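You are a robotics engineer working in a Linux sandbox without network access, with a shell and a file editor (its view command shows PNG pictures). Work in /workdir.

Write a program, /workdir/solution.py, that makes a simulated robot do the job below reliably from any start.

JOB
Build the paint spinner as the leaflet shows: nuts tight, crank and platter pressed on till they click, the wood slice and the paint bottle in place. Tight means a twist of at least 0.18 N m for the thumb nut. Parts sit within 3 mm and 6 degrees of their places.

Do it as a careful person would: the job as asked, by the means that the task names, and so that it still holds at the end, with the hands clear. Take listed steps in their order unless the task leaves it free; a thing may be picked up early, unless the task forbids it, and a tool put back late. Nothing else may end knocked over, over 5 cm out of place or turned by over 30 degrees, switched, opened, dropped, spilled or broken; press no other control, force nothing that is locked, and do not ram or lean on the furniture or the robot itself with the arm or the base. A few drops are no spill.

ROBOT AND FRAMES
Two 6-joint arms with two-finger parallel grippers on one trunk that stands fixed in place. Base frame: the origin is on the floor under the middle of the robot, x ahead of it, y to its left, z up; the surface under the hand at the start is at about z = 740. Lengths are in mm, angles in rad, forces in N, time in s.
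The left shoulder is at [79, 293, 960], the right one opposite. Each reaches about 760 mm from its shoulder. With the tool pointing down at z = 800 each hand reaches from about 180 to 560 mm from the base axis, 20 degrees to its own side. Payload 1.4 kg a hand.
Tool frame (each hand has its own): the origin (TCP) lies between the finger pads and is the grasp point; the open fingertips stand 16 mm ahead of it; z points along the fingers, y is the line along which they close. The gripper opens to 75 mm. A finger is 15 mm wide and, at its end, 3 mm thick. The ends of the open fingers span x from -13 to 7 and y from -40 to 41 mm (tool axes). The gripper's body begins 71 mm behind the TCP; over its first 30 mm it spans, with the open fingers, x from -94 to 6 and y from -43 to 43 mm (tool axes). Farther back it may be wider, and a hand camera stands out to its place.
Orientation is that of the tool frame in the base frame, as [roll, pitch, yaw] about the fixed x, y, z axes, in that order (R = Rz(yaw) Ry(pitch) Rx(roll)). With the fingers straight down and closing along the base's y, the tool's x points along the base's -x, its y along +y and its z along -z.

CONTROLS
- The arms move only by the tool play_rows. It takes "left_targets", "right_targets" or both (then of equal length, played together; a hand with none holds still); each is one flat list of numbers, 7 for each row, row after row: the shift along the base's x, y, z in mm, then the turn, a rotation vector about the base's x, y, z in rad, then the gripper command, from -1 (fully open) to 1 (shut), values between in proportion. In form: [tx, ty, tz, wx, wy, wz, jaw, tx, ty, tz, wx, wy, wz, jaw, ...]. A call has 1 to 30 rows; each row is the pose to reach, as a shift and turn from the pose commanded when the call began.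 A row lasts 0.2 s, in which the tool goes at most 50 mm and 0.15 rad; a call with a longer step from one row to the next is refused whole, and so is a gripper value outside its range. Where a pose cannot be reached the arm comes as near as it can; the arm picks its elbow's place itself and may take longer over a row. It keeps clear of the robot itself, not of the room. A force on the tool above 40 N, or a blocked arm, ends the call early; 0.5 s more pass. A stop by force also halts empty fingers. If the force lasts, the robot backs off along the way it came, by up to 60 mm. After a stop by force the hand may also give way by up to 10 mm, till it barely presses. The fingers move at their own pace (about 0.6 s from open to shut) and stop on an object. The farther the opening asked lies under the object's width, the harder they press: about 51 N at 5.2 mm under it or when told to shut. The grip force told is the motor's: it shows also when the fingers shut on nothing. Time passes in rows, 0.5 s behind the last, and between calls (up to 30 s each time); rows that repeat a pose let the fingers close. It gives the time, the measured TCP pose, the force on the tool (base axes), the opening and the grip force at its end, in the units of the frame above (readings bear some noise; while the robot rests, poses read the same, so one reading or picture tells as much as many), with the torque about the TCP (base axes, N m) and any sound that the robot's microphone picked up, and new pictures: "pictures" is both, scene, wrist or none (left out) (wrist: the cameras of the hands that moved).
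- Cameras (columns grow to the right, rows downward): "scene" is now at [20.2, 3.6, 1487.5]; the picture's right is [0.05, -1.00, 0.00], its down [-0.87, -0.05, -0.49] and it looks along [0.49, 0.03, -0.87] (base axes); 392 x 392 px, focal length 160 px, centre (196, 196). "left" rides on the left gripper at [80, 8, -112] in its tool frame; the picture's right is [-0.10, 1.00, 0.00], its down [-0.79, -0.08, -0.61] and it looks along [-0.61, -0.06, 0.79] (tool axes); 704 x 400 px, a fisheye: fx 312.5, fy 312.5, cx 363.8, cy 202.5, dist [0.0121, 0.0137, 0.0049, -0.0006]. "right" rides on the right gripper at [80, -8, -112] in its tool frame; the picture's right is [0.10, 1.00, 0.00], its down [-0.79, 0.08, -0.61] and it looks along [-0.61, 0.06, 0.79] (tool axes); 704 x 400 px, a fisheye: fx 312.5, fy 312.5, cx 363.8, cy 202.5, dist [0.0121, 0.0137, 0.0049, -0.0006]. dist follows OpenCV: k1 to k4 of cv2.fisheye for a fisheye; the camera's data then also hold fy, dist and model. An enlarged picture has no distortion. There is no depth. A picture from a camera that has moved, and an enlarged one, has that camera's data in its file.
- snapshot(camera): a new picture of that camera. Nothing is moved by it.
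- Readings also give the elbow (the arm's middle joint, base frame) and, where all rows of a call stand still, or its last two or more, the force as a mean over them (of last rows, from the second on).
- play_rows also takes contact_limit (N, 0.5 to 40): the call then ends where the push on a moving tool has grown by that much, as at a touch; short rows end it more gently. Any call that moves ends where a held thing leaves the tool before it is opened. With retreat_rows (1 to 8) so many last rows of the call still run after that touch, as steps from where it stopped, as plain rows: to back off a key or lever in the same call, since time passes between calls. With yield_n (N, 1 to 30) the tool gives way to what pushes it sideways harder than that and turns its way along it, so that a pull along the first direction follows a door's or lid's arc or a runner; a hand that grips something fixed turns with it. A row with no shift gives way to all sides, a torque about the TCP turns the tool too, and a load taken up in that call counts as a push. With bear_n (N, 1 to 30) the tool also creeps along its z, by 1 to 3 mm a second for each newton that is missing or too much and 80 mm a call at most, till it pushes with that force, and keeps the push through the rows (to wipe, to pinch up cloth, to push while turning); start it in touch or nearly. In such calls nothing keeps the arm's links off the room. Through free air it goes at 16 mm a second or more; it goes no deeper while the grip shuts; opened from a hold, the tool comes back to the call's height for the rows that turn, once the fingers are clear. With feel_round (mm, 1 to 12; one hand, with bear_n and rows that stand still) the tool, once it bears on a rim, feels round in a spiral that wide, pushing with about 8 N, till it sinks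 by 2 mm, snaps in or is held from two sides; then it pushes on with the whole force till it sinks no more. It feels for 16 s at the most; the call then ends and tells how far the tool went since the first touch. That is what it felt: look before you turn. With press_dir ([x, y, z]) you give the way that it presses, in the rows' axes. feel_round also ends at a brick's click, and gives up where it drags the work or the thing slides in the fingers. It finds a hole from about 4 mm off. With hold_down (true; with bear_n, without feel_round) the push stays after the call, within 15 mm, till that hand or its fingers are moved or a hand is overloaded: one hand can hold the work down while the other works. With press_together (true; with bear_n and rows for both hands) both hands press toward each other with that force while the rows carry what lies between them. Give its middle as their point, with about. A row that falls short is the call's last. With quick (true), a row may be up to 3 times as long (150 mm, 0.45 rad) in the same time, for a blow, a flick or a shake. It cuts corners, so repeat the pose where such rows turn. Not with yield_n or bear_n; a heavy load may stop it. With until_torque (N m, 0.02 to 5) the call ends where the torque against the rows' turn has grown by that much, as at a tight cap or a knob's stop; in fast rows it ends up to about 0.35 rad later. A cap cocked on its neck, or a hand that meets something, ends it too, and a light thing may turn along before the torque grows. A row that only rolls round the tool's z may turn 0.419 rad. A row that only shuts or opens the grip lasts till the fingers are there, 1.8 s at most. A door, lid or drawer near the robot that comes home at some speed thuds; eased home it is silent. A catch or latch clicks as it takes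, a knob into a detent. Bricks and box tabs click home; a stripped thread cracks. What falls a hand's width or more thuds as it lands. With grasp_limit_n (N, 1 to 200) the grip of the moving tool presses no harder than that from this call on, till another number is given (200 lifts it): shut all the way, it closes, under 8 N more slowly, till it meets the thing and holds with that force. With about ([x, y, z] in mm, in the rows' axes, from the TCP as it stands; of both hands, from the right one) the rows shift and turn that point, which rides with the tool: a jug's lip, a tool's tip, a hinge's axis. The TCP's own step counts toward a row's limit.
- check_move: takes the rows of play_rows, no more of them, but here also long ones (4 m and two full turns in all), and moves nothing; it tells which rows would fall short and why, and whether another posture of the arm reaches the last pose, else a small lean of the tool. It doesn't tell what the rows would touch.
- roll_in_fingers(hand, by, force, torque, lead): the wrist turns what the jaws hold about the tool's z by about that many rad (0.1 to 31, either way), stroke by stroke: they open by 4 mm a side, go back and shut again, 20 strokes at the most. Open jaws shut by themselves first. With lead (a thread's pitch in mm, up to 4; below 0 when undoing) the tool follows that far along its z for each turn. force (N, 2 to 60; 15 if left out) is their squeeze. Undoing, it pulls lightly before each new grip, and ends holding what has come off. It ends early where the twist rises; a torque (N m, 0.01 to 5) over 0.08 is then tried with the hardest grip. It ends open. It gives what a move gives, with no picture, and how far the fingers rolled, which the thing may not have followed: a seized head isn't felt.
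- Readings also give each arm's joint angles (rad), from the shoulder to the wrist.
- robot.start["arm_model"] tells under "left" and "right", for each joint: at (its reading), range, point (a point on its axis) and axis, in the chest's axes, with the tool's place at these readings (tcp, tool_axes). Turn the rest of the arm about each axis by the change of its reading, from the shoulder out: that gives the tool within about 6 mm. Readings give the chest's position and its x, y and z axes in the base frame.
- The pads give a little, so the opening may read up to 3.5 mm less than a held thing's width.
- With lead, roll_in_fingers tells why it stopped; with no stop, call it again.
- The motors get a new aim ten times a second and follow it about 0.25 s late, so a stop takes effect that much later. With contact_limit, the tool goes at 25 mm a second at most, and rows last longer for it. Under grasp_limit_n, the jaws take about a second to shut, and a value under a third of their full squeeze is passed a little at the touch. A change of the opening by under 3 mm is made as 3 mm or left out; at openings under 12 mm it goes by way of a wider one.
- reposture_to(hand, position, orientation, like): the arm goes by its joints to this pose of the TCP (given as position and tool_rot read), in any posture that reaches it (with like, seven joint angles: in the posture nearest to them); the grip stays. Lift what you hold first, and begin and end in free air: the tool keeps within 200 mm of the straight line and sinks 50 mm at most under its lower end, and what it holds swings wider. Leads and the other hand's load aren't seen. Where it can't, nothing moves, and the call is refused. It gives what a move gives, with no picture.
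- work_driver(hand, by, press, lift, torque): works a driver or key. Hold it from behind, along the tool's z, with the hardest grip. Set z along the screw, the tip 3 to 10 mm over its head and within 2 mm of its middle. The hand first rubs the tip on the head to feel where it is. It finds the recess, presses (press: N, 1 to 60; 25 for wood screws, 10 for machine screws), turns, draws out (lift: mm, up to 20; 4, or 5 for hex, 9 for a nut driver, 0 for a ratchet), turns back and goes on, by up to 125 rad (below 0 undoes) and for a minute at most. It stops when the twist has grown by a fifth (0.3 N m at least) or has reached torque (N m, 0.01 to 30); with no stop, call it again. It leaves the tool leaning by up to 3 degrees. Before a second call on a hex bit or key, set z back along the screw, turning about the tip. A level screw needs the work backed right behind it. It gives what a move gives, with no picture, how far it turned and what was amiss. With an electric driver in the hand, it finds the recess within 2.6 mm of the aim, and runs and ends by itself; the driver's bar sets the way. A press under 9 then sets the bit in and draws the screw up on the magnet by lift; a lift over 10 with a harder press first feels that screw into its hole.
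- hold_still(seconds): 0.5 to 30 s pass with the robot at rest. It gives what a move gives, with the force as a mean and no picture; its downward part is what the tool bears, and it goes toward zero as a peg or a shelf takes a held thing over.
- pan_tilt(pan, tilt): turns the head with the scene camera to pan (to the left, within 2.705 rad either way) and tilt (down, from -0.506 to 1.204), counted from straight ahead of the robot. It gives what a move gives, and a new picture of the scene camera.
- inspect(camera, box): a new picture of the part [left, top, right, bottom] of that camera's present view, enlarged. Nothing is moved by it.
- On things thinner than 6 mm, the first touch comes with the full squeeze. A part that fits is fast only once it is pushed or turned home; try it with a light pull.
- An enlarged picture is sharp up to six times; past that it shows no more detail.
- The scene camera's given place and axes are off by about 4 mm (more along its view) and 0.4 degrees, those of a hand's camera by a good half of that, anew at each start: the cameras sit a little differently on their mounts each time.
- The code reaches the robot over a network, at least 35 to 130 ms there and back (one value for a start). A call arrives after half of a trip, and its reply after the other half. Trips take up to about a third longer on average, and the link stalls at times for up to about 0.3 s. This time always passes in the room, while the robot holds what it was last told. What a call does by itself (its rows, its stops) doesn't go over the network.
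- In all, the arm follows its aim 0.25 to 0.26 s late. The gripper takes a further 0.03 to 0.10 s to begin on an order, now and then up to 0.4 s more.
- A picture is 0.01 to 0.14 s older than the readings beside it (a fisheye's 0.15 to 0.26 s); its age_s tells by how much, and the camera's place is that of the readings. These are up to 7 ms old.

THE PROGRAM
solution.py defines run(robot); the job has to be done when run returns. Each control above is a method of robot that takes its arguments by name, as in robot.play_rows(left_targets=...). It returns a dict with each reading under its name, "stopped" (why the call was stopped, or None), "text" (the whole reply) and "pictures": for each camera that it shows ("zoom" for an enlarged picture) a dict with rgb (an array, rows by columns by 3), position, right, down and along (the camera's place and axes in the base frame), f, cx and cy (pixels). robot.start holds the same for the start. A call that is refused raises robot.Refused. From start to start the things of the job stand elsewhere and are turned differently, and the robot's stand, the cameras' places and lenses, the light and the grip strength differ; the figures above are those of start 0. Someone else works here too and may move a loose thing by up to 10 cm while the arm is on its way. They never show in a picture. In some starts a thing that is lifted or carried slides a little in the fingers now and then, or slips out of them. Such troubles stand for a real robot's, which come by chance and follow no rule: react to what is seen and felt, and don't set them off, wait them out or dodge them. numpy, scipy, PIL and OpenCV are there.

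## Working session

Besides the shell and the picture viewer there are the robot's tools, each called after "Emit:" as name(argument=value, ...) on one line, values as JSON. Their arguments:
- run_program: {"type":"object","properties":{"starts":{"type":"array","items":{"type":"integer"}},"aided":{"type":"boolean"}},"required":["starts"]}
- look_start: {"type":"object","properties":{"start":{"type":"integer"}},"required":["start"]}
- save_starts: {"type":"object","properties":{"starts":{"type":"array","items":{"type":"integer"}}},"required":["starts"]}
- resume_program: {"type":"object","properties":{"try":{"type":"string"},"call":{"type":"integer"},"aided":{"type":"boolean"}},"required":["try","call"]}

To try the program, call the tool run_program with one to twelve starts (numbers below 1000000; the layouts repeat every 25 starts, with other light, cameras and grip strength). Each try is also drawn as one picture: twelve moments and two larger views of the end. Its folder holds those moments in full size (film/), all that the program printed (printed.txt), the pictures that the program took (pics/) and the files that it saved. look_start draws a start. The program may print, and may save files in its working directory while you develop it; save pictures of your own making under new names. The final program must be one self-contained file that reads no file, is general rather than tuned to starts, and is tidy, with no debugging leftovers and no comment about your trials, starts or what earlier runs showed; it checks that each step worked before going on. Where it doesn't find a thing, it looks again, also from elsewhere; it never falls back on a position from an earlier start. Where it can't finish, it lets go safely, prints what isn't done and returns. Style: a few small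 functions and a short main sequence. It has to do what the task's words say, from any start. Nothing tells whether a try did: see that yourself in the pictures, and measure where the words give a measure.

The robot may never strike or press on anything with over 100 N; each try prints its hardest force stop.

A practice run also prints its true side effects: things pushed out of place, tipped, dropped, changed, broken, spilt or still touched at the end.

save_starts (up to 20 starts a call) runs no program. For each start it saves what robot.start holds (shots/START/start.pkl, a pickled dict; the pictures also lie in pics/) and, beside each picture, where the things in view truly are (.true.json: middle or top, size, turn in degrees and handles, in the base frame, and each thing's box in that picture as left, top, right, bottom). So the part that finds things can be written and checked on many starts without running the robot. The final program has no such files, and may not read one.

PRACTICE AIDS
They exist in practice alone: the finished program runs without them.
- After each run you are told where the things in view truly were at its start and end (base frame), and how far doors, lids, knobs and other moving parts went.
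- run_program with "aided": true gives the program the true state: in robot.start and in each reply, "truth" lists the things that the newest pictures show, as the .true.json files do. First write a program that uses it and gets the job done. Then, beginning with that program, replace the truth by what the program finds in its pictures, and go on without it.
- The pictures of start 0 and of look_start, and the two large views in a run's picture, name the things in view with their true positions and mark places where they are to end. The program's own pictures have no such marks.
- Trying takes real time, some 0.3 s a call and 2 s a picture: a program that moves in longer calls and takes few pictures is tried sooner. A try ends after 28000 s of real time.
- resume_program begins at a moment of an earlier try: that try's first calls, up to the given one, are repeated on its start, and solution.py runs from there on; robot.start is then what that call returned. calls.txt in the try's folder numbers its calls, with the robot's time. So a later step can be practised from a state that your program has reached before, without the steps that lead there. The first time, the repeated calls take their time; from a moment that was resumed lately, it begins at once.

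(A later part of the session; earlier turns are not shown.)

```bash
cd /workdir/dev; cat src/f_survey.py src/g_plan.py
```

```text
# ---------------------------------------------------------------- finding the parts on the table

def colour_gap(logs):
    """Brightness and two colour differences, weighted by how steady each is."""
    return np.stack([logs[..., 1] / 1.5, logs[..., 0] - logs[..., 1], logs[..., 1] - logs[..., 2]], axis=-1)


def disc(radius):
    return cv2.getStructuringElement(cv2.MORPH_ELLIPSE, (2 * radius + 1,) * 2)


class Survey:
    """What one map of the table shows."""

    COARSE = 3

    def __init__(self, table):
        self.table, self.directions = table, edge_directions(table.view, 1.0)
        self.logs = np.log(blur(table.rgb, 0.8) + 10)
        self.wood = np.median(self.logs[300:600, 400:1100], axis=(0, 1)) + 0 * self.logs
        for _ in range(2):
            small = blur(self.logs[::8, ::8].copy(), 10, self.wooden()[::8, ::8])
            self.wood = cv2.resize(small, self.logs.shape[1::-1])
        self.top = self.table_top()
        self.unclaimed = self.top.copy()

    def wooden(self):
        light, red, yellow = np.moveaxis(colour_gap(self.logs - self.wood), -1, 0)
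        return (light > -0.27) & (light < 0.2) & (np.abs(red) < 0.15) & (yellow > -0.1) & (yellow < 0.6) & self.table.seen

    def table_top(self):
        wood = cv2.morphologyEx(self.wooden().astype(np.uint8), cv2.MORPH_CLOSE, disc(4))
        _, labels, stats, _ = cv2.connectedComponentsWithStats(cv2.morphologyEx(wood, cv2.MORPH_OPEN, disc(12)))
        wood = labels == 1 + stats[1:, cv2.CC_STAT_AREA].argmax()
        rows, columns = (np.flatnonzero(count > 0.4 * count.max()) for count in (wood.sum(axis=1), wood.sum(axis=0)))
        top = np.zeros_like(wood)
        top[rows[0]:, columns[0]:columns[-1]] = True
        return top & self.table.seen

    def likeness(self, tint):
        """How near each pixel comes to a colour, give or take some gloss on a strong one."""
        gaps, gloss = [], 25 * np.ptp(tint)
        for extra in (-gloss, 0, gloss):
            expected = np.log(np.clip(np.exp(self.wood + np.float32(tint)) + extra, 15, 265), dtype=np.float32)
            gaps.append((colour_gap(self.logs - expected) ** 2).sum(axis=2))
        return np.exp(-np.min(gaps, axis=0) / np.float32(0.05 ** 2 + 0.2 * (colour_gap(np.array(tint)) ** 2).sum()))

    def candidates(self, kind, carried):
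        """Poses at which the map has a patch of the kind's size, in its colour or those of the kinds that it carries."""
        layer, step = kind.shape.layers[0], self.COARSE
        like = np.max([self.likeness(shown.tint) for shown in {kind, *carried}], axis=0)
        like = cv2.blur(like * self.unclaimed, (step, step))[::step, ::step]
        half = int(kind.shape.radius / step) + 4
        turns = np.arange(0, 2 * np.pi, 5 * DEG) if kind.symmetry == 1 else [0.0]
        scores = []
        for turn in turns:
            inside = np.zeros((2 * half + 1,) * 2, np.float32)
            outline = (layer.loops[0] @ rot(-UP * turn)[:2, :2])[:, ::-1] / step + half
            cv2.fillPoly(inside, [np.int32(outline * 8)], 1, shift=3)
            around = cv2.dilate(inside, disc(3)) - inside
            scores.append(cv2.filter2D(like, -1, inside / inside.sum() - 0.7 * around / around.sum()))
        best, which = np.max(scores, axis=0), np.argmax(scores, axis=0)
        while best.max() > 0.06:
            row, column = np.unravel_index(best.argmax(), best.shape)
            ray = self.table.grid[row * step, column * step] - self.table.eye
            x, y, _ = self.table.eye + ray * (1 + 0.7 * layer.high / ray[2])
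            yield upright(x, y, TABLE_Z, turns[which[row, column]]), best[row, column]
            cv2.circle(best, (int(column), int(row)), half - 2, 0, -1)

    def find(self, kind, count, shape, carried=(), last=()):
        """Up to count things of a kind, the clearest first. Their last poses, where given, are tried first."""
        step, turns = 2.5 / shape.radius, turns_of(kind)
        if kind.symmetry == 1:
            span = 22 if carried else 13 if kind is CRANK else 6
            turns = [flip + turn * step for flip in (0, np.pi) for turn in range(-span, span + 1)]
        found = []
        patches = itertools.islice(self.candidates(kind, carried), 25)
        for frame, colour in itertools.chain([(frame, None) for frame in last], patches) if count else ():
            scope = (8, np.arange(-2, 3) * step) if colour is None else (32 if carried else 9, turns)
            score, frame = search(self.table.view, shape, frame, *scope, directions=self.directions)
            frame, share = refine([self.table.view], shape, frame, ON_TABLE)
            if min(score, share) > 0.35:
                found.append((score + share + 0.5 * (colour or 0), frame))
                found = [entry for entry in found
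                         if not any(other[0] > entry[0] and apart(other[1], entry[1]) < shape.radius for other in found)]
                if score > 0.45 if kind is BASE else sum(entry[0] > 1.35 for entry in found) >= count:
                    break
        things = [Thing(kind, frame, shape) for _, frame in sorted(found, key=lambda entry: -entry[0])[:count]]
        self.unclaimed &= self.table.view.without(things, 2).free > 0
        return things

    def leaflet(self):
        """The leaflet at the back of the table as a wall, unless it stands beyond the map."""
        light, _, yellow = np.moveaxis(colour_gap(self.logs - self.wood), -1, 0)
        paper = (light > 0.05) & (yellow < -0.17) & self.unclaimed & (cv2.erode(np.uint8(self.top), disc(15)) > 0)
        paper = cv2.morphologyEx(np.uint8(paper), cv2.MORPH_CLOSE, disc(5))
        count, labels, stats, _ = cv2.connectedComponentsWithStats(cv2.morphologyEx(paper, cv2.MORPH_OPEN, disc(2)))
        wide = [k for k in range(1, count) if stats[k, cv2.CC_STAT_WIDTH] > 140]
        if not wide:
            return []
        points = np.argwhere(np.isin(labels, wide)) + self.table.ORIGIN
        outline = cv2.convexHull(np.int32(np.vstack([points, points + (60, 0)])))[:, 0].astype(float)
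        self.unclaimed &= cv2.fillConvexPoly(np.ones_like(paper), np.int32(outline - self.table.ORIGIN)[:, ::-1], 0) > 0
        middle = outline.mean(axis=0)
        return [Thing(None, upright(*middle, TABLE_Z), Shape(Layer(0, 300, outline - middle)))]


def turns_of(kind):
    """Turns to try for a thing whose yaw matters only through its teeth."""
    return np.arange(-3, 3) / 6 * 2 * np.pi / kind.symmetry if kind.symmetry > 1 else [0.0]


# ---------------------------------------------------------------- planning who grips what, and how

TILTS = np.array([-32, -22, -12, 0, 10, 20, 30, 37, 42, 47, 50, 53, 55, 57, 59, 61]) * DEG
RELAY_COST = 4.0


@dataclass
class Carry:
    """One arm takes a thing, with the tool at grip in the thing's frame, from one pose to another."""
    cost: float
    arm: Arm = None
    key: tuple = None
    pinch: Pinch = None
    grip: np.ndarray = None
    start: np.ndarray = None
    end: np.ndarray = None
    to_seat: bool = False


def grips_of(kind):
    """Poses of the tool in the thing's frame, their tilts and their pinches. A steep grip reaches for a far thing,
    and takes it high enough to keep the camera off the table."""
    grips = []
    for pinch, tilt in itertools.product(kind.pinches, TILTS):
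        height, short = pinch.height - 7.5 * min(tilt, 0), max(6 - 7.7 * tilt, 0)
        needed = 88 * np.sin(tilt) - 114 * np.cos(tilt) - 2
        if needed > max(height, min(height + 12, kind.shape.height - 6)):
            continue
        for turn in pinch.turns:
            rotation, lowest = tool_rotation(turn, tilt), [*pinch.at, max(height, needed)] - rot(UP * turn)[:, 0] * short
            grips.append((pose(lowest - rotation @ [FINGER[0, 1], 0, FINGER[0, 0]], rotation), tilt, pinch))
    return map(np.array, zip(*grips))


def reach_costs(arms, tools, rise, spare=1.0):
    """For each arm, the cost of working at these tool poses and up to rise above them."""
    low = tools.reshape(-1, 4, 4)
    costs = []
    for arm in arms:
        joints, stretch = arm.joints(low)
        fine = arm.reaches(low, spare) & arm.reaches(pose(UP * rise) @ low, spare)
        fine &= (np.abs(joints[5]) < 1.92 - 0.25 * spare) & (np.abs(joints[4]) < 1.0) & (joints[3] > -1.3)
        cost = 0.25 * joints[5] ** 2 + (np.maximum(stretch - 485 + 40 * spare, 0) / 28) ** 2 + np.maximum(stretch - 502, 0)
        costs.append(np.where(fine, cost, np.inf))
    return np.reshape(costs, (2, *tools.shape[:-2]))


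def clearances(tools, width, things):
    """How near the hand comes to any of the things at each tool pose; the fingertips may skim a surface."""
    points = hand_points(width) @ tools[:, :3, :3].transpose(0, 2, 1) + tools[:, None, :3, 3]
    points[..., 2] = np.maximum(points[..., 2], points[..., 2].min(axis=1, keepdims=True) + 6)
    gaps = np.full(points.shape[:2], 15.0)
    for thing in things:
        if np.linalg.norm(tools[0, :2, 3] - thing.frame[:2, 3]) < thing.shape.radius + 280:
            local = apply(inv(thing.frame), points)
            near = (np.hypot(local[..., 0], local[..., 1]) < thing.shape.radius + 15) & (local[..., 2] < thing.shape.height + 15)
            gaps[near] = np.min([gaps[near]] + [layer.gap(local[near]) for layer in thing.shape.layers], axis=0)
    return gaps.min(axis=1)


class Holds:
    """The cost of each arm's each grip on a thing at one pose, and the turn of the thing that goes with it.
    The hand has to reach up to rise above it; a tilt of lean costs 1."""

    def __init__(self, arms, kind, frame, obstacles, rise=30, lean=0.7, spare=1.0):
        self.arms, self.kind, (self.grips, tilts, self.pinches), frames = arms, kind, grips_of(kind), kind.alike(frame)
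        tools = frames @ self.grips[:, None]
        costs = reach_costs(arms, tools, rise, spare) + ((tilts / lean) ** 2 + 8 * np.maximum(tilts - 0.8, 0))[:, None]
        gaps = np.zeros(costs.shape[1:])
        for pinch in kind.pinches:
            usable = (costs.min(axis=0) < 50) & (self.pinches == pinch)[:, None]
            if usable.any():
                gaps[usable] = clearances(tools[usable], pinch.opening, obstacles)
        costs += np.where(gaps > 2, 6 / np.maximum(gaps, 2), np.inf)
        self.costs, self.frames = costs.min(axis=2), frames[costs.argmin(axis=2)]
        self.costs += 1.5 * (self.pinches != kind.pinches[0])
        self.costs += [[0.7 * arm.misses[kind, number] for number in range(len(tilts))] for arm in arms]

    def carry_to(self, other):
        costs = self.costs + other.costs
        side, k = best = np.unravel_index(costs.argmin(), costs.shape)
        return Carry(costs[best], self.arms[side], (self.kind, k), self.pinches[k], self.grips[k],
                     self.frames[best], other.frames[best])


def room_at(table, top, obstacles, shape, frames):
    """How far a shape at each of these poses stays from the obstacles and the table's edge."""
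    free = np.uint8(top)
    for thing in obstacles:
        cv2.fillConvexPoly(free, cv2.convexHull(np.int32(table.cell(apply(thing.frame, thing.shape.hull))[:, ::-1])), 0)
    cells = table.cell(shape.footprint() @ frames[:, :3, :3].transpose(0, 2, 1) + frames[:, None, :3, 3])
    return cv2.distanceTransform(free, cv2.DIST_L2, 5)[cells[..., 0], cells[..., 1]].min(axis=1)


def table_poses(xs, ys, yaws):
    turns = np.array([upright(0, 0, 0, yaw) for yaw in yaws])
    return (np.array([upright(x, y, TABLE_Z) for x in xs for y in ys])[:, None] @ turns).reshape(-1, 4, 4)


def plan_relay(bench, thing, here, seated, keep_out=()):
    """Carry a thing to a free spot from where it goes on to its seat most easily."""
    kind, others = thing.kind, bench.others(thing)
    yaws = yaw_of(thing.frame) + np.arange(24 if kind.symmetry == 1 else 1) * 15 * DEG
    spots = table_poses(np.arange(200, 640, 20), np.arange(-540, 541, 30), yaws)
    room = room_at(bench.table, bench.top, others + list(keep_out), thing.shape, spots)
    spots, room = spots[room > 14], room[room > 14]
    extra = 25 / room + np.linalg.norm(spots[:, :2, 3] - thing.frame[:2, 3], axis=1) / 500
    grips, tilts, _ = grips_of(kind)
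    frames = kind.alike(spots)[:, ::3]
    rough = np.dstack([reach_costs(bench.arms, frames @ grip, 30).min(axis=2) for grip in grips]) + (tilts / 0.7) ** 2
    first, second = ((rough + holds.costs[:, None]).min(axis=(0, 2)) for holds in (here, seated))
    carries = []
    for k in np.argsort(first + np.minimum(second, 3 * RELAY_COST) + extra)[:12]:
        there = Holds(bench.arms, kind, spots[k], others + list(keep_out))
        carries.append(here.carry_to(there))
        carries[-1].cost += min(there.carry_to(seated).cost, 3 * RELAY_COST) + extra[k] + RELAY_COST
    return min(carries, key=lambda carry: carry.cost, default=Carry(np.inf))


def holds_on(bench, thing, obstacles):
    return Holds(bench.arms, thing.kind, thing.frame, obstacles, 10, spare=0.1)


def plan_aside(bench, thing, site, keep_out):
    """Carry a thing to a free spot that suits a base at this site."""
    seat = next(seat for seat in bench.steps if seat.kind is thing.kind)
    seated = Holds(bench.arms, thing.kind, site @ seat.frame(), [], seat.entry + 15, 0.25)
    return plan_relay(bench, thing, holds_on(bench, thing, bench.things), seated, keep_out)


def walled_in(bench, thing):
    """Whether the spinner, by the time that the thing is needed, will bar the hand's way to it."""
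    turn = max(number for number, seat in enumerate(bench.steps) if seat.kind is thing.kind)
    built = Thing(BASE, bench.base.frame, assembly(bench.steps[:turn]))
    now, then = (holds_on(bench, thing, [base]).costs.min() for base in (bench.base, built))
    return then > now + 2 * RELAY_COST


def blocker_of(bench, thing):
    """A part that has to go before the hand can get at a thing, or None."""
    def free(obstacles):
        return np.isfinite(holds_on(bench, thing, obstacles).costs.min())

    near = sorted(bench.loose(), key=lambda other: apart(other.frame, thing.frame))[1:6]
    return None if free(bench.things) else next((other for other in near if free(bench.others(other))), None)


def plan_carry(bench, thing, seat):
    """Straight to the seat where that is easy, else by way of the table."""
    here = holds_on(bench, thing, bench.things)
    seated = Holds(bench.arms, thing.kind, bench.base.frame @ seat.frame(), bench.others(thing), seat.entry + 15, 0.25)
    direct = here.carry_to(seated)
    direct.to_seat = True
    if direct.cost < seated.costs.min() + RELAY_COST + 3:
        return direct
    return min(direct, plan_relay(bench, thing, here, seated), key=lambda carry: carry.cost)


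def sweep(start, end):
    """Poses on the way between two poses on the table."""
    turn = wrap(yaw_of(end) - yaw_of(start))
    return [upright(*(start[:3, 3] + part * (end[:3, 3] - start[:3, 3])), yaw_of(start) + part * turn)
            for part in np.linspace(0, 1, 6)]


def board_gaps(frames, thing):
    points = apply(thing.frame, thing.shape.footprint())
    return np.array([BASE.shape.layers[0].gap(apply(inv(frame), points)).min() for frame in frames])


def in_the_way(bench, site):
    """The things that the base would come too near on its way to a site."""
    frames, found = sweep(bench.base.frame, site), []
    for thing in bench.others(bench.base):
        if min(apart(frame, thing.frame) for frame in frames) < BASE.shape.radius + thing.shape.radius + 20:
            gaps = board_gaps(frames, thing)
            if gaps[1:].min() < min(19, gaps[0] - 1):
                found.append(thing)
    return found


def strain(arms, sites):
    """How hard the pins of a base at these poses are to reach."""
    total = 0
    for x in STUDS + AXLES:
        pins = (sites @ [x, ROW_Y, 0, 1])[:, :2]
        reach = np.min([np.linalg.norm(pins - (SHOULDER[arm.side] + arm.slip)[:2], axis=1) for arm in arms], axis=0)
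        total += (np.maximum(reach - 430, 0) / 12 if x in STUDS else np.maximum(reach - 450, 0) / 22) ** 2
    return total


def leaves_room(bench, site):
    """Whether a hand can set the sleeves, beside the gears, on a base at this site."""
    built = [Thing(BASE, site, assembly([seat for seat in bench.steps if seat.kind in GEARS]))]
    return all(Holds(bench.arms, SLEEVE, site @ seat.frame(), built, 60, 0.1, 1.8).costs.min() < 15
               for seat in bench.steps if seat.kind is SLEEVE)


def plan_site(bench):
    """Where the base is best built on: where it stands, or near by once some things are out of the way."""
    base = bench.base.frame
    sites = table_poses(base[0, 3] + np.arange(-240, 1, 10), base[1, 3] + np.arange(-160, 161, 20),
                        yaw_of(base) + np.arange(-9, 10) * 10 * DEG)
    sites = sites[(room_at(bench.table, bench.top, [], BASE.shape, sites) > 10) & (strain(bench.arms, sites) < 6)]
    corners = BASE.shape.layers[0].hull[::6]
    best = strain(bench.arms, base[None])[0] + 50 * (not leaves_room(bench, base)), base
    costs = [RELAY_COST + np.linalg.norm(apply(site, corners) - apply(base, corners), axis=1).max() / 80 for site in sites]
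    for cost, k in sorted(zip(costs + strain(bench.arms, sites), range(len(sites))))[:400]:
        if cost < best[0]:
            cost += sum(RELAY_COST / 2 if thing.kind else np.inf for thing in in_the_way(bench, sites[k]))
            if cost < best[0] and leaves_room(bench, sites[k]):
                best = cost, sites[k]
    return best[1]
```

```bash
cd /workdir/dev; cat src/h_bench.py src/i_hand.py
```

```text
# ---------------------------------------------------------------- the robot at its table

NEAR_TABLE = (2.0, 2.0, 0.1, 1e-3, 1e-3, 0.05)
PADS = pose((2, -10, 0), rot([-np.pi / 2, 0, 0]))    # the tool frame in one that has the pads' faces level
IN_HAND = (2.0, 2.0, 0.3, 0.02, 0.02, 0.1)


class Bench:
    """The robot, the table and where the things on it are believed to be."""

    def __init__(self, robot):
        self.robot, self.state = robot, robot.start
        self.arms = [Arm(self, side) for side in SHOULDER]
        self.base, self.steps = Thing(BASE, np.eye(4), BASE.shape), leaflet_steps()
        self.things, self.mounted, self.parked, self.scene_error = [], [], set(), np.zeros(6)
        self.clicked, self.doubtful = False, None    # doubtful: a seat on which its part may have been left

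    def call(self, control, **arguments):
        try:
            reply = getattr(self.robot, control)(**arguments)
        except self.robot.Refused as refusal:
            raise Failure(f"{control} was refused: {refusal}") from None
        if "left_position" in reply:
            self.state = reply
        self.clicked |= any(sound in str(reply.get("heard")) for sound in ("snap", "click"))
        return reply

    def others(self, thing):
        return [other for other in self.things if other is not thing]

    def loose(self):
        return [thing for thing in self.others(self.base) if thing.kind]

    def unfitted(self, kind):
        return kind.count - sum(seat.kind is kind for seat in self.mounted)

    def count_in(self, thing, seat):
        """From now on the thing is a part of the base."""
        self.mounted.append(seat)
        self.things, self.doubtful = self.others(thing), None
        self.base.shape = assembly(self.mounted)

    def travel(self, arm, target):
        """Up, across and down, clear of all that stands near the way."""
        here, needed = arm.tool(), 0.0
        way = np.linspace(here[:2, 3], target[:2, 3], 12)
        for thing in self.others(arm.held):
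            if thing.kind and np.linalg.norm(way - thing.frame[:2, 3], axis=1).min() < thing.shape.radius + 140:
                needed = max(needed, thing.shape.height)
        points = np.vstack([hand_points(75)] + ([apply(arm.grasp, arm.held.shape.hull)] if arm.held else []))
        ends = [shifted(end, UP * max(0, TABLE_Z + needed + 22 - apply(end, points)[:, 2].min())) for end in (here, target)]
        arm.move(*ends, target)

    def park(self, arm):
        if arm not in self.parked:
            sign = np.sign(SHOULDER[arm.side][1])
            self.travel(arm, pose((200, 540 * sign, 960), tool_rotation(0.9 * sign, 0)))
            self.parked.add(arm)

    def make_way_for(self, carry):
        self.park(self.arms[carry.arm is self.arms[0]])
        self.parked.discard(carry.arm)
        carry.arm.last_grip = carry.key

    def scene_pictures(self):
        """Enlarged pictures that cover the table."""
        for arm in self.arms:
            self.park(arm)
        whole = View(self.call("pan_tilt", pan=0.0, tilt=1.0)["pictures"]["scene"])
        (_, far), (_, near), (left, _), (right, _) = whole.project(
            [(870, 0, TABLE_Z), (190, 0, TABLE_Z), (400, 660, TABLE_Z), (400, -660, TABLE_Z)])
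        return [View(self.call("inspect", camera="scene", box=[u, v, u + 76, v + 76])["pictures"]["zoom"])
                for v in np.arange(far, near - 10, 68) for u in np.linspace(max(0, left), min(392, right) - 76, 5)]

    def map_table(self, views, kinds):
        self.table = TableMap([view.nudged(self.scene_error) for view in views])
        survey = Survey(self.table)
        carried = [seat.kind for seat in self.steps if seat in self.mounted or seat is self.doubtful]
        last = [on_table(self.base.frame)] if carried else []
        bases = survey.find(BASE, 1, self.base.shape, carried, last)
        if not bases:
            raise Failure("the base is not to be seen")
        self.base, self.top = bases[0], survey.top
        self.things = bases + survey.find(GUARD, self.unfitted(GUARD), GUARD.shape) + survey.leaflet()
        self.things += [thing for kind in kinds for thing in survey.find(kind, self.unfitted(kind), kind.shape)]
        self.table.learn_grain(cv2.erode(np.uint8(survey.unclaimed & survey.wooden()), disc(3)) > 0)

    def calibrate(self):
        """Measure the scene camera's tilt and height, and then each arm's error, by the hands' first pictures."""
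        def located():
            starts = [(arm, arm.first_view.without(self.things, 4)) for arm in self.arms]
            return {arm: view for arm, view in starts if self.table.locate(view, 30) is not None}

        views, self.scene_error = self.scene_pictures(), np.zeros(6)
        self.map_table(views, ())
        starts = list(located().values())
        self.scene_error = np.r_[0, 0, 0, self.table.tilt_error(starts) if starts else (0, 0), 0]
        self.map_table(views, ())
        frame, _ = refine([self.table.view], BASE.shape, self.base.frame, (4, 4, 6, 1e-6, 1e-6, 0.02), windows=(1.5, 1, 1, 1))
        self.scene_error[2] = TABLE_Z - frame[2, 3]
        self.map_table(views, PARTS)
        for arm, view in located().items():
            arm.learn(view.frame, arm.first_reading)
            note("start error", arm.side, arm.slip, arm.twist[3:] / DEG)  # dbg
        note("scene error", len(starts), self.scene_error[2], self.scene_error[3:5] / DEG)  # dbg

    def survey(self):
        """Find all things anew."""
        self.map_table(self.scene_pictures(), PARTS)
        note("survey", len(self.things), self.base.frame[:2, 3], yaw_of(self.base.frame) / DEG)  # dbg

    def look(self, arm, *subjects):
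        """The hand camera's picture, placed by the table's grain, and an enlarged one round these points."""
        self.call("hold_still", seconds=0.5)
        wide = arm.picture()
        if arm.held:
            arm.held.frame = arm.tool() @ arm.grasp
        bare = wide.without(self.things, 4)
        if any(self.table.locate(bare, reach) is not None for reach in (12, 30)):
            arm.learn(bare.frame, arm.reading())
            wide.frame = bare.frame
            note("  fix", wide.call, self.table.quality, arm.slip, arm.twist[3:] / DEG)  # dbg
        else: note("  NO FIX", wide.call)  # dbg
        if arm.held:
            arm.held.frame = arm.tool() @ arm.grasp
            subjects += (apply(arm.held.frame, arm.held.shape.hull),)
        limit = np.array(wide.rgb.shape[1::-1]) - 1
        pixels = np.clip(wide.project(np.vstack(subjects)), 0, limit)
        low, high = pixels.min(axis=0), pixels.max(axis=0)
        size = np.clip((high - low).max() + 36, 120, limit[1])
        corner = np.clip((low + high - size) / 2, 0, limit - size)
        return wide, arm.picture([*corner, *(corner + size)])

    def find_again(self, arm, thing, views, reach, screens=()):
        """Bring the pose of a thing on the table up to date."""
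        others = [other for other in self.others(thing) if apart(other.frame, thing.frame) < 180] + list(screens)
        turns = np.arange(-2, 3) * 2.0 / thing.shape.radius if thing.kind.symmetry == 1 else turns_of(thing.kind)
        _, frame = search(views[0], thing.shape, on_table(thing.frame) if thing.kind is BASE else thing.frame, reach, turns, others)
        frame, share = refine(views, thing.shape, frame, NEAR_TABLE, others)
        if thing.kind is not BASE:
            frame, share = refine(views[1:], thing.shape, frame, NEAR_TABLE, others, (0.8, 0.6))
        note("  see", thing.kind.name, frame[:3, 3] - thing.frame[:3, 3], wrap(yaw_of(frame) - yaw_of(thing.frame)) / DEG, "ev%.2f" % evidence(views, thing.shape, frame, others), share)  # dbg
        shot(views, thing.shape, frame, others, share)  # dbg
        if evidence(views, thing.shape, frame, others) < thing.kind.least:
            raise Failure(f"the {thing.kind.name} is not where it was")
        thing.frame = frame

    def check_grasp(self, arm, views):
        """Bring the pose of the held thing in the hand up to date: it may have slid or swung between the pads."""
        view, shape, grasp = copy.copy(views[1]), arm.held.shape, PADS @ arm.grasp
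        view.frame, others = PADS @ arm.mount, [Thing(None, PADS @ inv(arm.tool()) @ self.base.frame, self.base.shape)]
        directions = edge_directions(view, scale_at(view, grasp)) * (view.free > 0)[..., None]
        swings = np.arange(-3, 4) * min(4 * DEG, 2.5 / shape.radius)
        slides = [search(view, shape, upright(0, 0, 0, swing) @ grasp, 14, directions=directions) for swing in swings]
        fits = [refine([view], shape, frame, IN_HAND, others, (1.5, 0.8, 0.6, 0.6))
                for frame in [grasp] + [frame for _, frame in sorted(slides, key=lambda slide: -slide[0])[:3]]]
        scores = [share + 0.5 * evidence([view], shape, frame, others) - 0.01 * apart(frame, grasp) for frame, share in fits]
        grasp, share = fits[np.argmax(scores - 0.03 * (np.arange(len(fits)) > 0))]
        grasp = inv(PADS) @ grasp
        note("  grasp", grasp[:3, 3] - arm.grasp[:3, 3], rotvec(grasp[:3, :3] @ arm.grasp[:3, :3].T) / DEG, share, arm.told("width"))  # dbg
        shot(views, arm.held.shape, arm.tool() @ grasp, (), share)  # dbg
        if share < 0.4:
            raise Failure(f"the {arm.held.kind.name} is not in the hand as it was")
        arm.grasp, arm.held.frame = grasp, arm.tool() @ grasp


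# ---------------------------------------------------------------- handling

TIGHT = 0.3       # twist to be read on a nut, the wrist's friction included
SLANT = 12 * DEG  # of a socket as it is set on its hub
TRIES = 7


def outline(thing):
    return apply(thing.frame, thing.shape.hull)


def raised(frame, height):
    return shifted(frame, UP * height)


def pick(bench, arm, thing, carry):
    kind, thing.frame, arm.pinch, arm.opening = thing.kind, carry.start, carry.pinch, carry.pinch.opening
    clear = max(30, thing.shape.height - carry.pinch.height + 20)
    bench.travel(arm, raised(thing.frame @ carry.grip, clear))
    bench.find_again(arm, thing, bench.look(arm, outline(thing)), 14)
    arm.settle(raised(thing.frame @ carry.grip, clear - 8), 3, 6)
    arm.move(raised(thing.frame @ carry.grip, 10), step=8)
    bench.find_again(arm, thing, bench.look(arm, outline(thing)), 4)
    arm.settle(raised(thing.frame @ carry.grip, -1), 2.2, 2)
    if np.linalg.norm((arm.tool() - thing.frame @ carry.grip)[:3, 3]) > 5.5:
        raise Failure(f"the fingers do not get round the {kind.name}")
    arm.set_jaw(0, grasp_limit_n=20 if kind is BOTTLE else 200)
    note(" width", arm.told("width"), arm.told("gripper_force"), arm.told("contact_force"))  # dbg
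    if not arm.holds():
        raise Failure(f"the fingers missed the {kind.name}")
    bench.find_again(arm, thing, bench.look(arm, outline(thing)), 6)
    arm.held, arm.grasp, arm.source = thing, inv(arm.tool()) @ thing.frame, thing.frame
    note(" picked", (arm.grasp @ carry.grip)[:3, 3], rotvec((arm.grasp @ carry.grip)[:3, :3]) / DEG)  # dbg


def let_go(arm):
    """Open the fingers and draw them up, clear of the thing."""
    thing, arm.held = arm.held, None
    thing.frame = arm.tool() @ arm.grasp
    arm.start_from_here()
    arm.move(raised(arm.tool(), -3))
    arm.set_jaw(arm.pinch.opening)
    arm.move(raised(arm.tool(), max(26, thing.shape.height - arm.pinch.height + 12)), step=10)


def put_down(bench, arm, frame):
    thing, unloaded = arm.held, arm.sag
    if thing.kind is BASE:
        arm.settle(raised(arm.tool(), 16), 6, 4)
        arm.move(raised(frame, 16) @ inv(arm.grasp), step=15)
        bench.look(arm)
    else:
        bench.travel(arm, raised(frame, 25) @ inv(arm.grasp))
        with suppress(Failure):
            bench.check_grasp(arm, bench.look(arm))
    arm.settle(raised(frame, 14) @ inv(arm.grasp), 3, 5)
    arm.sag = unloaded
    arm.move(raised(frame, -6) @ inv(arm.grasp), step=3)
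    let_go(arm)
    thing.frame = on_table(thing.frame)
    bench.find_again(arm, thing, bench.look(arm, outline(thing)), 10)


def meshing_yaw(bench, arm, seat, views):
    """The nearest turn of the held gear at which its teeth fall between those of the gear before it."""
    before = bench.mounted[-1]
    frame, _ = locate_on_seat(bench, before, views, [arm.held])
    before.yaw = yaw_of(frame)
    teeth = seat.kind.symmetry
    return seat.yaw + wrap((np.pi - before.kind.symmetry * before.yaw) / teeth - seat.yaw, 2 * np.pi / teeth)


def locate_on_seat(bench, seat, views, others=(), heights=(0,)):
    """The pose, on the base, of a part that should be on its seat, and the evidence for it."""
    shape, others, found = seat.kind.shape, [Thing(BASE, bench.base.frame, BASE.shape), *others], []
    for height in heights:
        _, frame = search(views[1], shape, raised(bench.base.frame @ seat.frame(), height), 0, turns_of(seat.kind), others)
        found.append(refine(views[1:], shape, frame, (0.2, 0.2, 3, 0.02, 0.02, 0.05), others))
    frame, share = max(found, key=lambda entry: entry[1])
    shot(views, shape, frame, others, share)  # dbg
    return inv(bench.base.frame) @ frame, evidence(views, shape, frame, others)


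def look_at_seat(bench, arm, seat, heights):
    """The pose, on the base, of the part on a seat, at one of about these heights; None if it is not there."""
    views = bench.look(arm, apply(bench.base.frame @ seat.frame(), seat.kind.shape.hull))
    bench.find_again(arm, bench.base, views, 10, [Thing(None, bench.base.frame @ seat.frame(), seat.kind.shape)])
    frame, seen = locate_on_seat(bench, seat, views, heights=heights)
    note(" SEATED", seat.kind.name, frame[:3, 3] - (seat.x, seat.y, seat.z), lean_of(frame) / DEG, wrap(yaw_of(frame) - seat.yaw) / DEG, seen)  # dbg
    return frame if seen > (0.2 if seat.kind is BOTTLE else 0.36) else None


def sits_well(seat, frame):
    return frame is not None and abs(frame[2, 3] - seat.z - seat.rise) < 2.5 and lean_of(frame) < 4 * DEG


def update_rise(bench, arm, seat):
    """Measure how far a part that is being screwed or pressed on still stands over its place."""
    frame = look_at_seat(bench, arm, seat, (0, -2))
    if frame is None:
        raise Failure(f"the {seat.kind.name} is not to be seen on its seat")
    seat.rise, seat.yaw = frame[2, 3] - seat.z, yaw_of(frame)
    bench.base.shape = assembly(bench.mounted)


def hover(bench, arm, seat):
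    """Bring the held part right over its seat, just clear of the pin. Returns the seat's pose."""
    height = seat.entry + 22
    bench.travel(arm, raised(bench.base.frame @ seat.frame(), height) @ inv(arm.grasp))
    for reach in (14, 3, 3, 3):
        views = bench.look(arm, apply(bench.base.frame @ seat.frame(), [[0, 0, 0]]))
        bench.check_grasp(arm, views)
        bench.find_again(arm, bench.base, views, reach)
        if seat.kind in GEARS[1:]:
            seat.yaw = meshing_yaw(bench, arm, seat, views)
        target = bench.base.frame @ seat.frame()
        miss = inv(target) @ arm.held.frame
        note(" hover", miss[:3, 3] - UP * seat.entry, rotvec(miss[:3, :3]) / DEG)  # dbg
        if reach == 3 and np.linalg.norm(miss[:2, 3]) < 1.5 and lean_of(miss) < 1.2 * DEG:
            break
        arm.settle(raised(target, seat.entry + 7) @ inv(arm.grasp), 1.2, 4)
    return target


def offset_from(arm, target):
    return (arm.tool() @ arm.grasp - target)[:3, 3]


def slant_on(bench, arm, target, entry):
    """Tip a held socket so that its low side takes the hub's edge, draw it up against that and stand it upright."""
    def at(slant, forward, height, side=0.0):
        place = target[:3, 3] + forward * ahead + side * across + height * UP
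        return pose(place, rot(np.cross(ahead, UP) * slant) @ target[:3, :3]) @ inv(arm.grasp)

    across = unit(arm.tool()[:3, 1] * [1, 1, 0])
    choices = []
    for ahead in np.cross(across, UP) * [[1], [-1]]:
        tools = np.array([at(SLANT, 0, entry), at(SLANT, 12, entry)])
        gap = clearances(tools, arm.pinch.width, bench.others(arm.held)).min()
        choices.append((min(gap, 6) - 20 * (~arm.reaches(tools, 0.2)).any(), ahead))
    ahead = max(choices, key=lambda choice: choice[0])[1]
    arm.settle(at(SLANT, -2.5, entry + 7), 1.2, 3)
    arm.move(at(SLANT, -2.5, entry - 12), step=3)
    note("  slant", ahead, offset_from(arm, target), arm.told("contact_force"))  # dbg
    arm.move(*(at(SLANT, forward, entry - 12, 1.5 * (-1) ** forward) for forward in range(-2, 13)), step=4, pause=False)
    note("  drawn", offset_from(arm, target), arm.told("contact_force"))  # dbg
    arm.move(at(-SLANT / 5, 6, -9), at(0, 0, -8), step=2)
    note("  stood", offset_from(arm, target), arm.told("contact_force"))  # dbg


def rub_round(arm, target, height, aim, centre):
    """Move the held part in a spiral while it is pushed down toward a height over the target."""
    turns = np.arange(1, 25) * np.pi / 4
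    spiral = (1.5 + 0.2 * turns)[:, None] * np.c_[np.cos(turns), np.sin(turns)] + centre
    arm.move(*(shifted(target, (*point, height)) @ inv(arm.grasp) for point in (*spiral, aim)), pause=False)
    note("  circled", offset_from(arm, target), arm.told("contact_force"))  # dbg


def sink(arm, target, entry, slack=1.5):
    """Lower the held part onto a pose under light pressure. Where it lands on the rim, lift it and aim off;
    where it catches, rub it round."""
    def at(height):
        return shifted(target, (*aim, height)) @ inv(arm.grasp)

    aim, pecks = np.zeros(2), 0
    while (before := offset_from(arm, target)[2]) > slack:
        arm.move(at(max(min(before - 13, entry - 9), -8)), step=3)
        *miss, height = offset_from(arm, target)
        note("  sink", offset_from(arm, target), arm.told("contact_force"))  # dbg
        if height > max(slack, entry - 3) and pecks < 2:
            aim, pecks = aim - 0.8 * np.array(miss), pecks + 1
            arm.move(at(entry + 6), step=4)
            note("  peck", offset_from(arm, target), arm.told("contact_force"))  # dbg
        elif height > max(slack, before - 2):
            rub_round(arm, target, height - 10, aim, aim - miss)
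            if offset_from(arm, target)[2] > height - 2:
                break


def mount(bench, arm, seat):
    thing, bench.doubtful = arm.held, seat
    for number in range(6):
        target = hover(bench, arm, seat)
        if seat.kind in (CRANK, PLATTER) and number % 3 < 2:
            slant_on(bench, arm, target, seat.entry)
        else:
            sink(arm, target, seat.entry)
        if seat.kind is GUARD:    # held by its wall, it can tip so far that the hand does not feel it rest on the collar
            rub_round(arm, target, -6, (0, 0), -offset_from(arm, target)[:2])
        if offset_from(arm, target)[2] < min(2.5, seat.entry / 2):
            break
        arm.start_from_here()
        arm.move(raised(arm.tool(), 15), step=5)
    else:
        raise Failure(f"the {seat.kind.name} does not go onto its seat")
    let_go(arm)
    frame = look_at_seat(bench, arm, seat, (0, 3))
    if not sits_well(seat, frame):
        raise Failure(f"the {seat.kind.name} does not sit well")
    seat.yaw = yaw_of(frame)
    bench.count_in(thing, seat)


def work_place(bench, kind, frame, lean):
    """The arm that works best at a pose on the base, and its tool's pose from there."""
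    holds = Holds(bench.arms, kind, bench.base.frame @ frame, bench.others(bench.base) + [Thing(
        None, bench.base.frame, assembly([seat for seat in bench.mounted if seat.kind is not kind]))], 25, lean)
    carry = holds.carry_to(holds)
    if not np.isfinite(carry.cost):
        raise Failure(f"no arm reaches the {kind.name}")
    bench.make_way_for(carry)
    note("WORK", kind.name, carry.arm.side, np.arccos(-carry.grip[2, 2]) / DEG, carry.cost)  # dbg
    return carry.arm, inv(bench.base.frame @ frame) @ carry.start @ carry.grip


def twist_home(arm):
    """Turn the gripped nut on by small steps; True once it has held against the full twist twice running."""
    start, firm = arm.tool(), 0
    for turn in np.arange(1, 13) * 0.03:
        arm.move(start @ upright(0, 0, 0, turn))
        note("  turn", turn / DEG, rotvec((inv(start) @ arm.tool())[:3, :3]) / DEG, np.array(arm.told("moment")) * 10, arm.told("contact_force"))  # dbg
        firm = firm + 1 if arm.told("moment")[2] > TIGHT else 0
        if firm >= 2 and turn > 0.13:
            return True
    return False


def tighten(bench, seat):
    """Screw a nut down, stroke by stroke, till it is tight."""
    def at(turn, height=0.0):
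        return bench.base.frame @ upright(seat.x, seat.y, seat.z + seat.rise + height, turn) @ grip

    arm, grip = work_place(bench, NUT, upright(seat.x, seat.y, seat.z + seat.rise), 0.01)
    turns = np.linspace(1.4, -1.3, 28) - arm.joints(at(0))[0][5]
    barred = np.flatnonzero(~arm.reaches(np.array([at(turn, 3) for turn in turns]), 0.5))
    first, last = max(np.split(turns, barred), key=len)[[1, -1]]
    arm.pinch, tight = NUT.pinches[0], False
    arm.opening = arm.pinch.opening
    bench.travel(arm, at(first, 20))
    for stroke in range(26):
        if tight or stroke % 3 == 0:
            update_rise(bench, arm, seat)
        if tight and seat.rise < 2:
            arm.move(at(first, 25), step=10)
            return
        arm.settle(at(first), 1.8, 2.5)
        arm.set_jaw(0, grasp_limit_n=200)
        note("  stroke", arm.told("width"), (inv(at(first)) @ arm.tool())[:3, 3], arm.told("contact_force"), np.array(arm.told("moment")) * 10)  # dbg
        if not arm.holds():
            raise Failure("the fingers missed the thumb nut")
        try:
            arm.move(at(last, -3), step=5 if seat.rise < 2 else 10, pause=False, until_torque=TIGHT)
            tight = False
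        except Stopped:
            tight = twist_home(arm)
        note("  stroked", tight, arm.told("width"), rotvec((inv(at(0)) @ arm.tool())[:3, :3]) / DEG, (inv(at(0)) @ arm.tool())[:3, 3], arm.told("contact_force"), np.array(arm.told("moment")) * 10)  # dbg
        arm.start_from_here()
        arm.set_jaw(arm.pinch.opening)
        arm.move(at(first, 3), step=10)
    raise Failure("the thumb nut does not come tight")


def press_home(bench, seat):
    """Push on the middle of a part with the shut fingers, harder and harder, till it clicks."""
    def at(shift):
        return shifted(bench.base.frame @ top @ tip, shift)

    top = upright(seat.x, seat.y, seat.z + seat.rise + (19 if seat.kind is CRANK else 16.5))
    arm, tip = work_place(bench, PUSH_POINT, top, 0.25)
    arm.opening = 0
    bench.travel(arm, at(28 * UP))
    update_rise(bench, arm, seat)
    arm.settle(at(6 * UP), 1.5, 3)
    push = -10 * UP
    while push[2] > -110 and not bench.clicked:
        arm.move(at(push), step=3)
        force = np.array(arm.told("contact_force"))
        note("  press", push, (arm.tool() - at(0))[:3, 3], rotvec((inv(at(0)) @ arm.tool())[:3, :3]) / DEG, force, arm.told("moment"))  # dbg
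        push += [*(0.9 * force[:2]), -np.clip(34 - force[2], 2, 9)]
    arm.move(at(0), at(28 * UP), step=10)
    update_rise(bench, arm, seat)
    if not bench.clicked:
        raise Failure(f"the {seat.kind.name} has not clicked")


def carry_out(bench, thing, carry, seat=None):
    if not np.isfinite(carry.cost):
        raise Failure(f"no arm can take the {thing.kind.name} there")
    note("CARRY", thing.kind.name, carry.arm.side, np.arccos(-carry.grip[2, 2]) / DEG, carry.to_seat, carry.start[:2, 3], carry.end[:2, 3], carry.cost)  # dbg
    arm = carry.arm
    bench.make_way_for(carry)
    pick(bench, arm, thing, carry)
    if carry.to_seat:
        seat.yaw = yaw_of(inv(bench.base.frame) @ carry.end)
        mount(bench, arm, seat)
    else:
        put_down(bench, arm, carry.end)


def place_base(bench):
    site = plan_site(bench)
    if site is bench.base.frame:
        return
    keep_out = [Thing(None, frame, BASE.shape) for frame in sweep(bench.base.frame, site)]
    for thing in in_the_way(bench, site):
        carry_out(bench, thing, plan_aside(bench, thing, site, keep_out))
    here = Holds(bench.arms, BASE, bench.base.frame, bench.things)
    carry_out(bench, bench.base, here.carry_to(Holds(bench.arms, BASE, site, bench.others(bench.base))))
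    bench.survey()


def fetch_early(bench):
    """Bring in the parts that would be shut off later."""
    for thing in bench.loose():
        if walled_in(bench, thing):
            built = Thing(None, bench.base.frame, assembly(bench.steps))
            carry_out(bench, thing, plan_aside(bench, thing, built.frame, [built]))


def left_on_seat(bench, seat):
    """The part that an earlier try may have left on or over its seat."""
    top = upright(seat.x, seat.y, max(seat.z + seat.entry + seat.kind.shape.height, bench.base.shape.height))
    arm, tip = work_place(bench, PUSH_POINT, top, 0.25)
    arm.opening = 75
    bench.travel(arm, raised(bench.base.frame @ top @ tip, 15))
    frame = look_at_seat(bench, arm, seat, np.arange(0, seat.entry + 2, 2.5))
    return None if frame is None else Thing(seat.kind, bench.base.frame @ frame, seat.kind.shape)


def fit_part(bench, seat):
    """Bring a part to its seat, by way of the table where one grip does not do."""
    things = [thing for thing in bench.things if thing.kind is seat.kind]
    if (bench.doubtful or len(things) < bench.unfitted(seat.kind)) and (thing := left_on_seat(bench, seat)):
        if sits_well(seat, inv(bench.base.frame) @ thing.frame):
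            seat.yaw = yaw_of(inv(bench.base.frame) @ thing.frame)
            bench.count_in(thing, seat)
            return bench.survey()
        things = [thing]
        bench.things.append(thing)
    if not things:
        raise Failure(f"no {seat.kind.name} is to be seen")
    for _ in range(4):
        carry, thing = min(((plan_carry(bench, thing, seat), thing) for thing in things), key=lambda plan: plan[0].cost)
        if blocker := blocker_of(bench, thing):
            carry = plan_aside(bench, blocker, bench.base.frame, [Thing(None, thing.frame, Shape(ring(0, 1, 120)))])
        carry_out(bench, blocker or thing, carry, seat)
        if carry.to_seat:
            return None
    raise Failure(f"the {seat.kind.name} does not come within reach of its seat")


def back_off(bench):
    """Put back or let go of what a hand holds, and lift it clear."""
    for arm in set(bench.arms) - bench.parked:
        arm.start_from_here()
        arm.misses[arm.last_grip] += 1
        arm.sag = arm.sag.clip(-0.004, 0.004)
        if arm.held and arm.holds():
            bench.doubtful = None
            arm.move(raised(arm.tool(), 10 if arm.held.kind is BASE else 30), step=5)
            put_down(bench, arm, arm.source)
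        else:
            arm.held = None
            arm.set_jaw(max(arm.opening, min(75, arm.told("width") + 14)))
            arm.move(raised(arm.tool(), 40), step=8)


def attempt(bench, step, *arguments):
    """Carry out a step; after a setback, free the hands, look round and begin it anew."""
    for number in range(1, TRIES + 1):
        try:
            if number > 1:
                note("RETRY", number)  # dbg
                back_off(bench)
                bench.survey()
            return step(bench, *arguments)
        except Failure as failure:
            print(f"Setback: {failure}")
            note("SETBACK", failure)  # dbg
            if number == TRIES:
                raise


def build(bench):
    if not RESUME:  # dbg
        attempt(bench, Bench.calibrate)
        attempt(bench, place_base)
        attempt(bench, fetch_early)
    if RESUME and bench.mounted and bench.mounted[-1].rise > 1.5: attempt(bench, tighten if bench.mounted[-1].kind is NUT else press_home, bench.mounted[-1])  # dbg
    for seat in bench.steps[len(bench.mounted):]:
        checkpoint(bench, bench.steps)  # dbg
        bench.clicked = False
        attempt(bench, fit_part, seat)
        if seat.rise:
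            checkpoint(bench, bench.steps)  # dbg
            attempt(bench, tighten if seat.kind is NUT else press_home, seat)


def run(robot):
    if RESUME: bench = resumed(robot)  # dbg
    else:  # dbg
        bench = Bench(robot)
    try:
        build(bench)
        print("The paint spinner is built.")
    except Failure as failure:
        missing = ", ".join(seat.kind.name for seat in bench.steps if seat not in bench.mounted)
        print(f"Not finished: {failure}. Not fitted: {missing}.")
        with suppress(Failure):
            back_off(bench)
    for arm in bench.arms:
        with suppress(Failure):
            bench.park(arm)
    final_pictures(bench)  # dbg
```

```bash
cd /workdir/dev; cat devlog.py build.sh ed.py; cat sv.py; ls; ls ../runs | tail -30; nproc
```

```text
# ==== development only
import pickle as _pickle, time as _time, traceback as _tb, os as _os
np.set_printoptions(precision=1, suppress=True, linewidth=170)
NOTES, SHOTS = [], []


def note(*a):
    line = " ".join("%.2f" % x if isinstance(x, float) else str(x) for x in a).replace("np.int64", "")
    open("notes.txt", "a").write("%4d %s\n" % (len(LOGGED.log) - 1, line))


def shot(views, shape, frame, others, share):
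    out = []
    for v in views:
        p, _ = shape.edges(frame, v, others, 1.0)
        out.append((v.call, v.frame, np.float32(v.project(apply(frame, p)))))
    SHOTS.append((out, frame, share))


def checkpoint(bench, steps):
    bench.call("hold_still", seconds=0.5)
    arms = [{k: v for k, v in vars(a).items() if k not in ("bench", "first_view", "misses", "pinch", "held", "last_grip")} for a in bench.arms]
    import copy as _c
    NOTES.append(_c.deepcopy(dict(arms=arms, parked=[a in bench.parked for a in bench.arms], scene_error=bench.scene_error, yaws=[s.yaw for s in steps], rises=[s.rise for s in steps],
                                  done=len(bench.mounted), key=_key(bench.state), call=len(LOGGED.log) - 1 + OFFSET[0])))
    note("CHECKPOINT", len(bench.mounted), "resume call", len(LOGGED.log) - 1 + OFFSET[0])


def final_pictures(bench):
    try: bench.survey()
    except Failure as e: note("FINAL SURVEY", e)


def _key(state):
    return np.r_[state["left_position"], state["right_position"], state["left_tool_rot"], state["right_tool_rot"], state["time_s"] / 20]


RESUME, OFFSET = False, [0]


def resumed(robot):
    import glob
    found = [c for f in glob.glob("/workdir/runs/*/ckpt.pkl") for c in _pickle.load(open(f, "rb"))]
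    c = min(found, key=lambda c: np.abs(c["key"] - _key(robot.start)).sum())
    OFFSET[0] = c["call"]
    note("RESUMED", c["done"], np.abs(c["key"] - _key(robot.start)).sum())
    bench, steps = Bench.__new__(Bench), leaflet_steps()
    bench.robot, bench.state, bench.arms = robot, robot.start, []
    for d in c["arms"]:
        a = Arm.__new__(Arm); vars(a).update(d); a.bench = bench; a.misses = Counter(); a.pinch = a.held = a.last_grip = None; bench.arms.append(a)
    bench.base, bench.things, bench.mounted, bench.scene_error = Thing(BASE, np.eye(4), BASE.shape), [], [], c["scene_error"]
    bench.parked = {a for a, p in zip(bench.arms, c["parked"]) if p}
    bench.clicked, bench.steps, bench.doubtful = False, steps, None
    for s, y in zip(steps, c["yaws"]): s.yaw = y
    for s, y in zip(steps[:c["done"]], c.get("rises", [0] * 20)): s.rise = y
    for a in bench.arms: a.sag = a.sag * (np.abs(a.sag).max() < 0.009)
    for s in steps[:c["done"]]: bench.count_in(None, s)
    bench.things = [Thing(BASE, upright(450, 0, TABLE_Z), Shape(Layer(0, 100, circle(400))))]
    bench.survey()
    return bench


class _Logged:
    def __init__(self, robot):
        self._robot, self.start, self.Refused = robot, robot.start, robot.Refused
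        self.log = [("start", {}, self._strip(robot.start), 0)]

    def _strip(self, r):
        r = dict(r)
        r["pictures"] = {k: {a: b for a, b in p.items() if a != "rgb"} for k, p in r.get("pictures", {}).items()}
        return r

    def __getattr__(self, name):
        def call(**k):
            try:
                r = getattr(self._robot, name)(**k)
            except self.Refused as e:
                self.log.append((name, k, {"refused": str(e)}, _time.time()))
                raise
            self.log.append((name, k, self._strip(r), _time.time()))
            odd = [l for l in r["text"].split("\n") if ("out of reach" in l or not l.startswith(("time_s", "left", "right", "chest", "head", "taken", "truth", "stops so far"))) and name not in ("inspect", "snapshot", "pan_tilt")]
            if odd: note("  TEXT", " | ".join(odd)[:400])
            return r
        return call


_run = run


def run(robot):
    global LOGGED, RESUME
    RESUME = robot.start["time_s"] > 5
    LOGGED = _Logged(robot)
    t = _time.time()
    try:
        _run(LOGGED)
    except Exception:
        print(_tb.format_exc()[-700:]); note(_tb.format_exc())
    finally:
        _pickle.dump((LOGGED.log, NOTES), open("log.pkl", "wb"))
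        _pickle.dump(NOTES, open("ckpt.pkl", "wb"))
        _pickle.dump(SHOTS, open("shots.pkl", "wb"))
        import resource; print("real time %.0f, cpu %.0f, rss %d" % (_time.time() - t, _time.process_time(), resource.getrusage(0).ru_maxrss >> 10))
#!/bin/sh
cd /workdir; cat dev/src/*.py "$@" dev/devlog.py > solution.py; python3 -c "import solution"; python3 -m pyflakes solution.py 2>/dev/null | head
import glob
def rep(old,new,count=1):
    hits=[f for f in sorted(glob.glob('/workdir/dev/src/*.py')) if old in open(f).read()]
    assert len(hits)==1,(old[:60],hits)
    s=open(hits[0]).read(); assert count==0 or s.count(old)==count,(old[:60],s.count(old))
    open(hits[0],'w').write(s.replace(old,new))
def redef(start,end,new):
    hits=[f for f in sorted(glob.glob('/workdir/dev/src/*.py')) if start in open(f).read()]
    assert len(hits)==1,(start,hits)
    s=open(hits[0]).read(); a=s.index(start); b=s.index(end,a+1) if end else len(s)
    open(hits[0],'w').write(s[:a]+new+s[b:])
exec(open('dev/lib.py').read())
def surveys(F):
    R=[]
    for i,e in enumerate(F.log):
        if e[0]=='pan_tilt': R.append([])
        if e[0]=='inspect' and e[1]['camera']=='scene': R[-1].append(i)
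    return R
def bench_at(run,k):
    F=Fake(run); R=surveys(F); C=F.notes; c=[c for c in C if c['call']<R[k][0]]
    B=Bench.__new__(Bench); B.scene_error=C[0]['scene_error']; B.mounted=[]; B.doubtful=None; B.base=Thing(BASE,np.eye(4),BASE.shape); B.things=[]
    steps=B.steps=leaflet_steps()
    if c:
        c=c[-1]; n=c['done']+(k==-1 and 'is built' in open(run+'/printed.txt').read())
        for s,y,r in zip(steps[:n],c['yaws'],c['rises']): s.yaw,s.rise=y,r; B.count_in(None,s)
    return B,[View(F.pic(i)) for i in R[k]]
an1.py
an2.py
an3.py
an4.py
an5.py
an6.py
an7.py
an8.py
build.sh
devlog.py
ed.py
exp2.py
exp3.py
exp4.py
exp5.py
exp6.py
exp7.py
exp8.py
expbase.py
fitshape.py
jl.py
kin0.py
lib.py
meas.py
mont.py
old_arm.py
pics.py
prof.py
refit.py
replay.py
rp.py
samples.py
shots.py
sinks.py
src
sv.py
t_mask.py
t_plan.py
t_rank.py
t_survey.py
t_tint.py
020_start147
020_start149
021_start17
021_start8
022_start1
022_start2
023_start155
023_start157
023_start158
023_start163
023_start166
023_start167
023_start168
023_start169
023_start170
023_start171
023_start173
023_start174
024_start175
024_start176
024_start177
024_start178
024_start179
024_start181
024_start184
024_start185
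024_start187
024_start189
024_start197
024_start198
2
```

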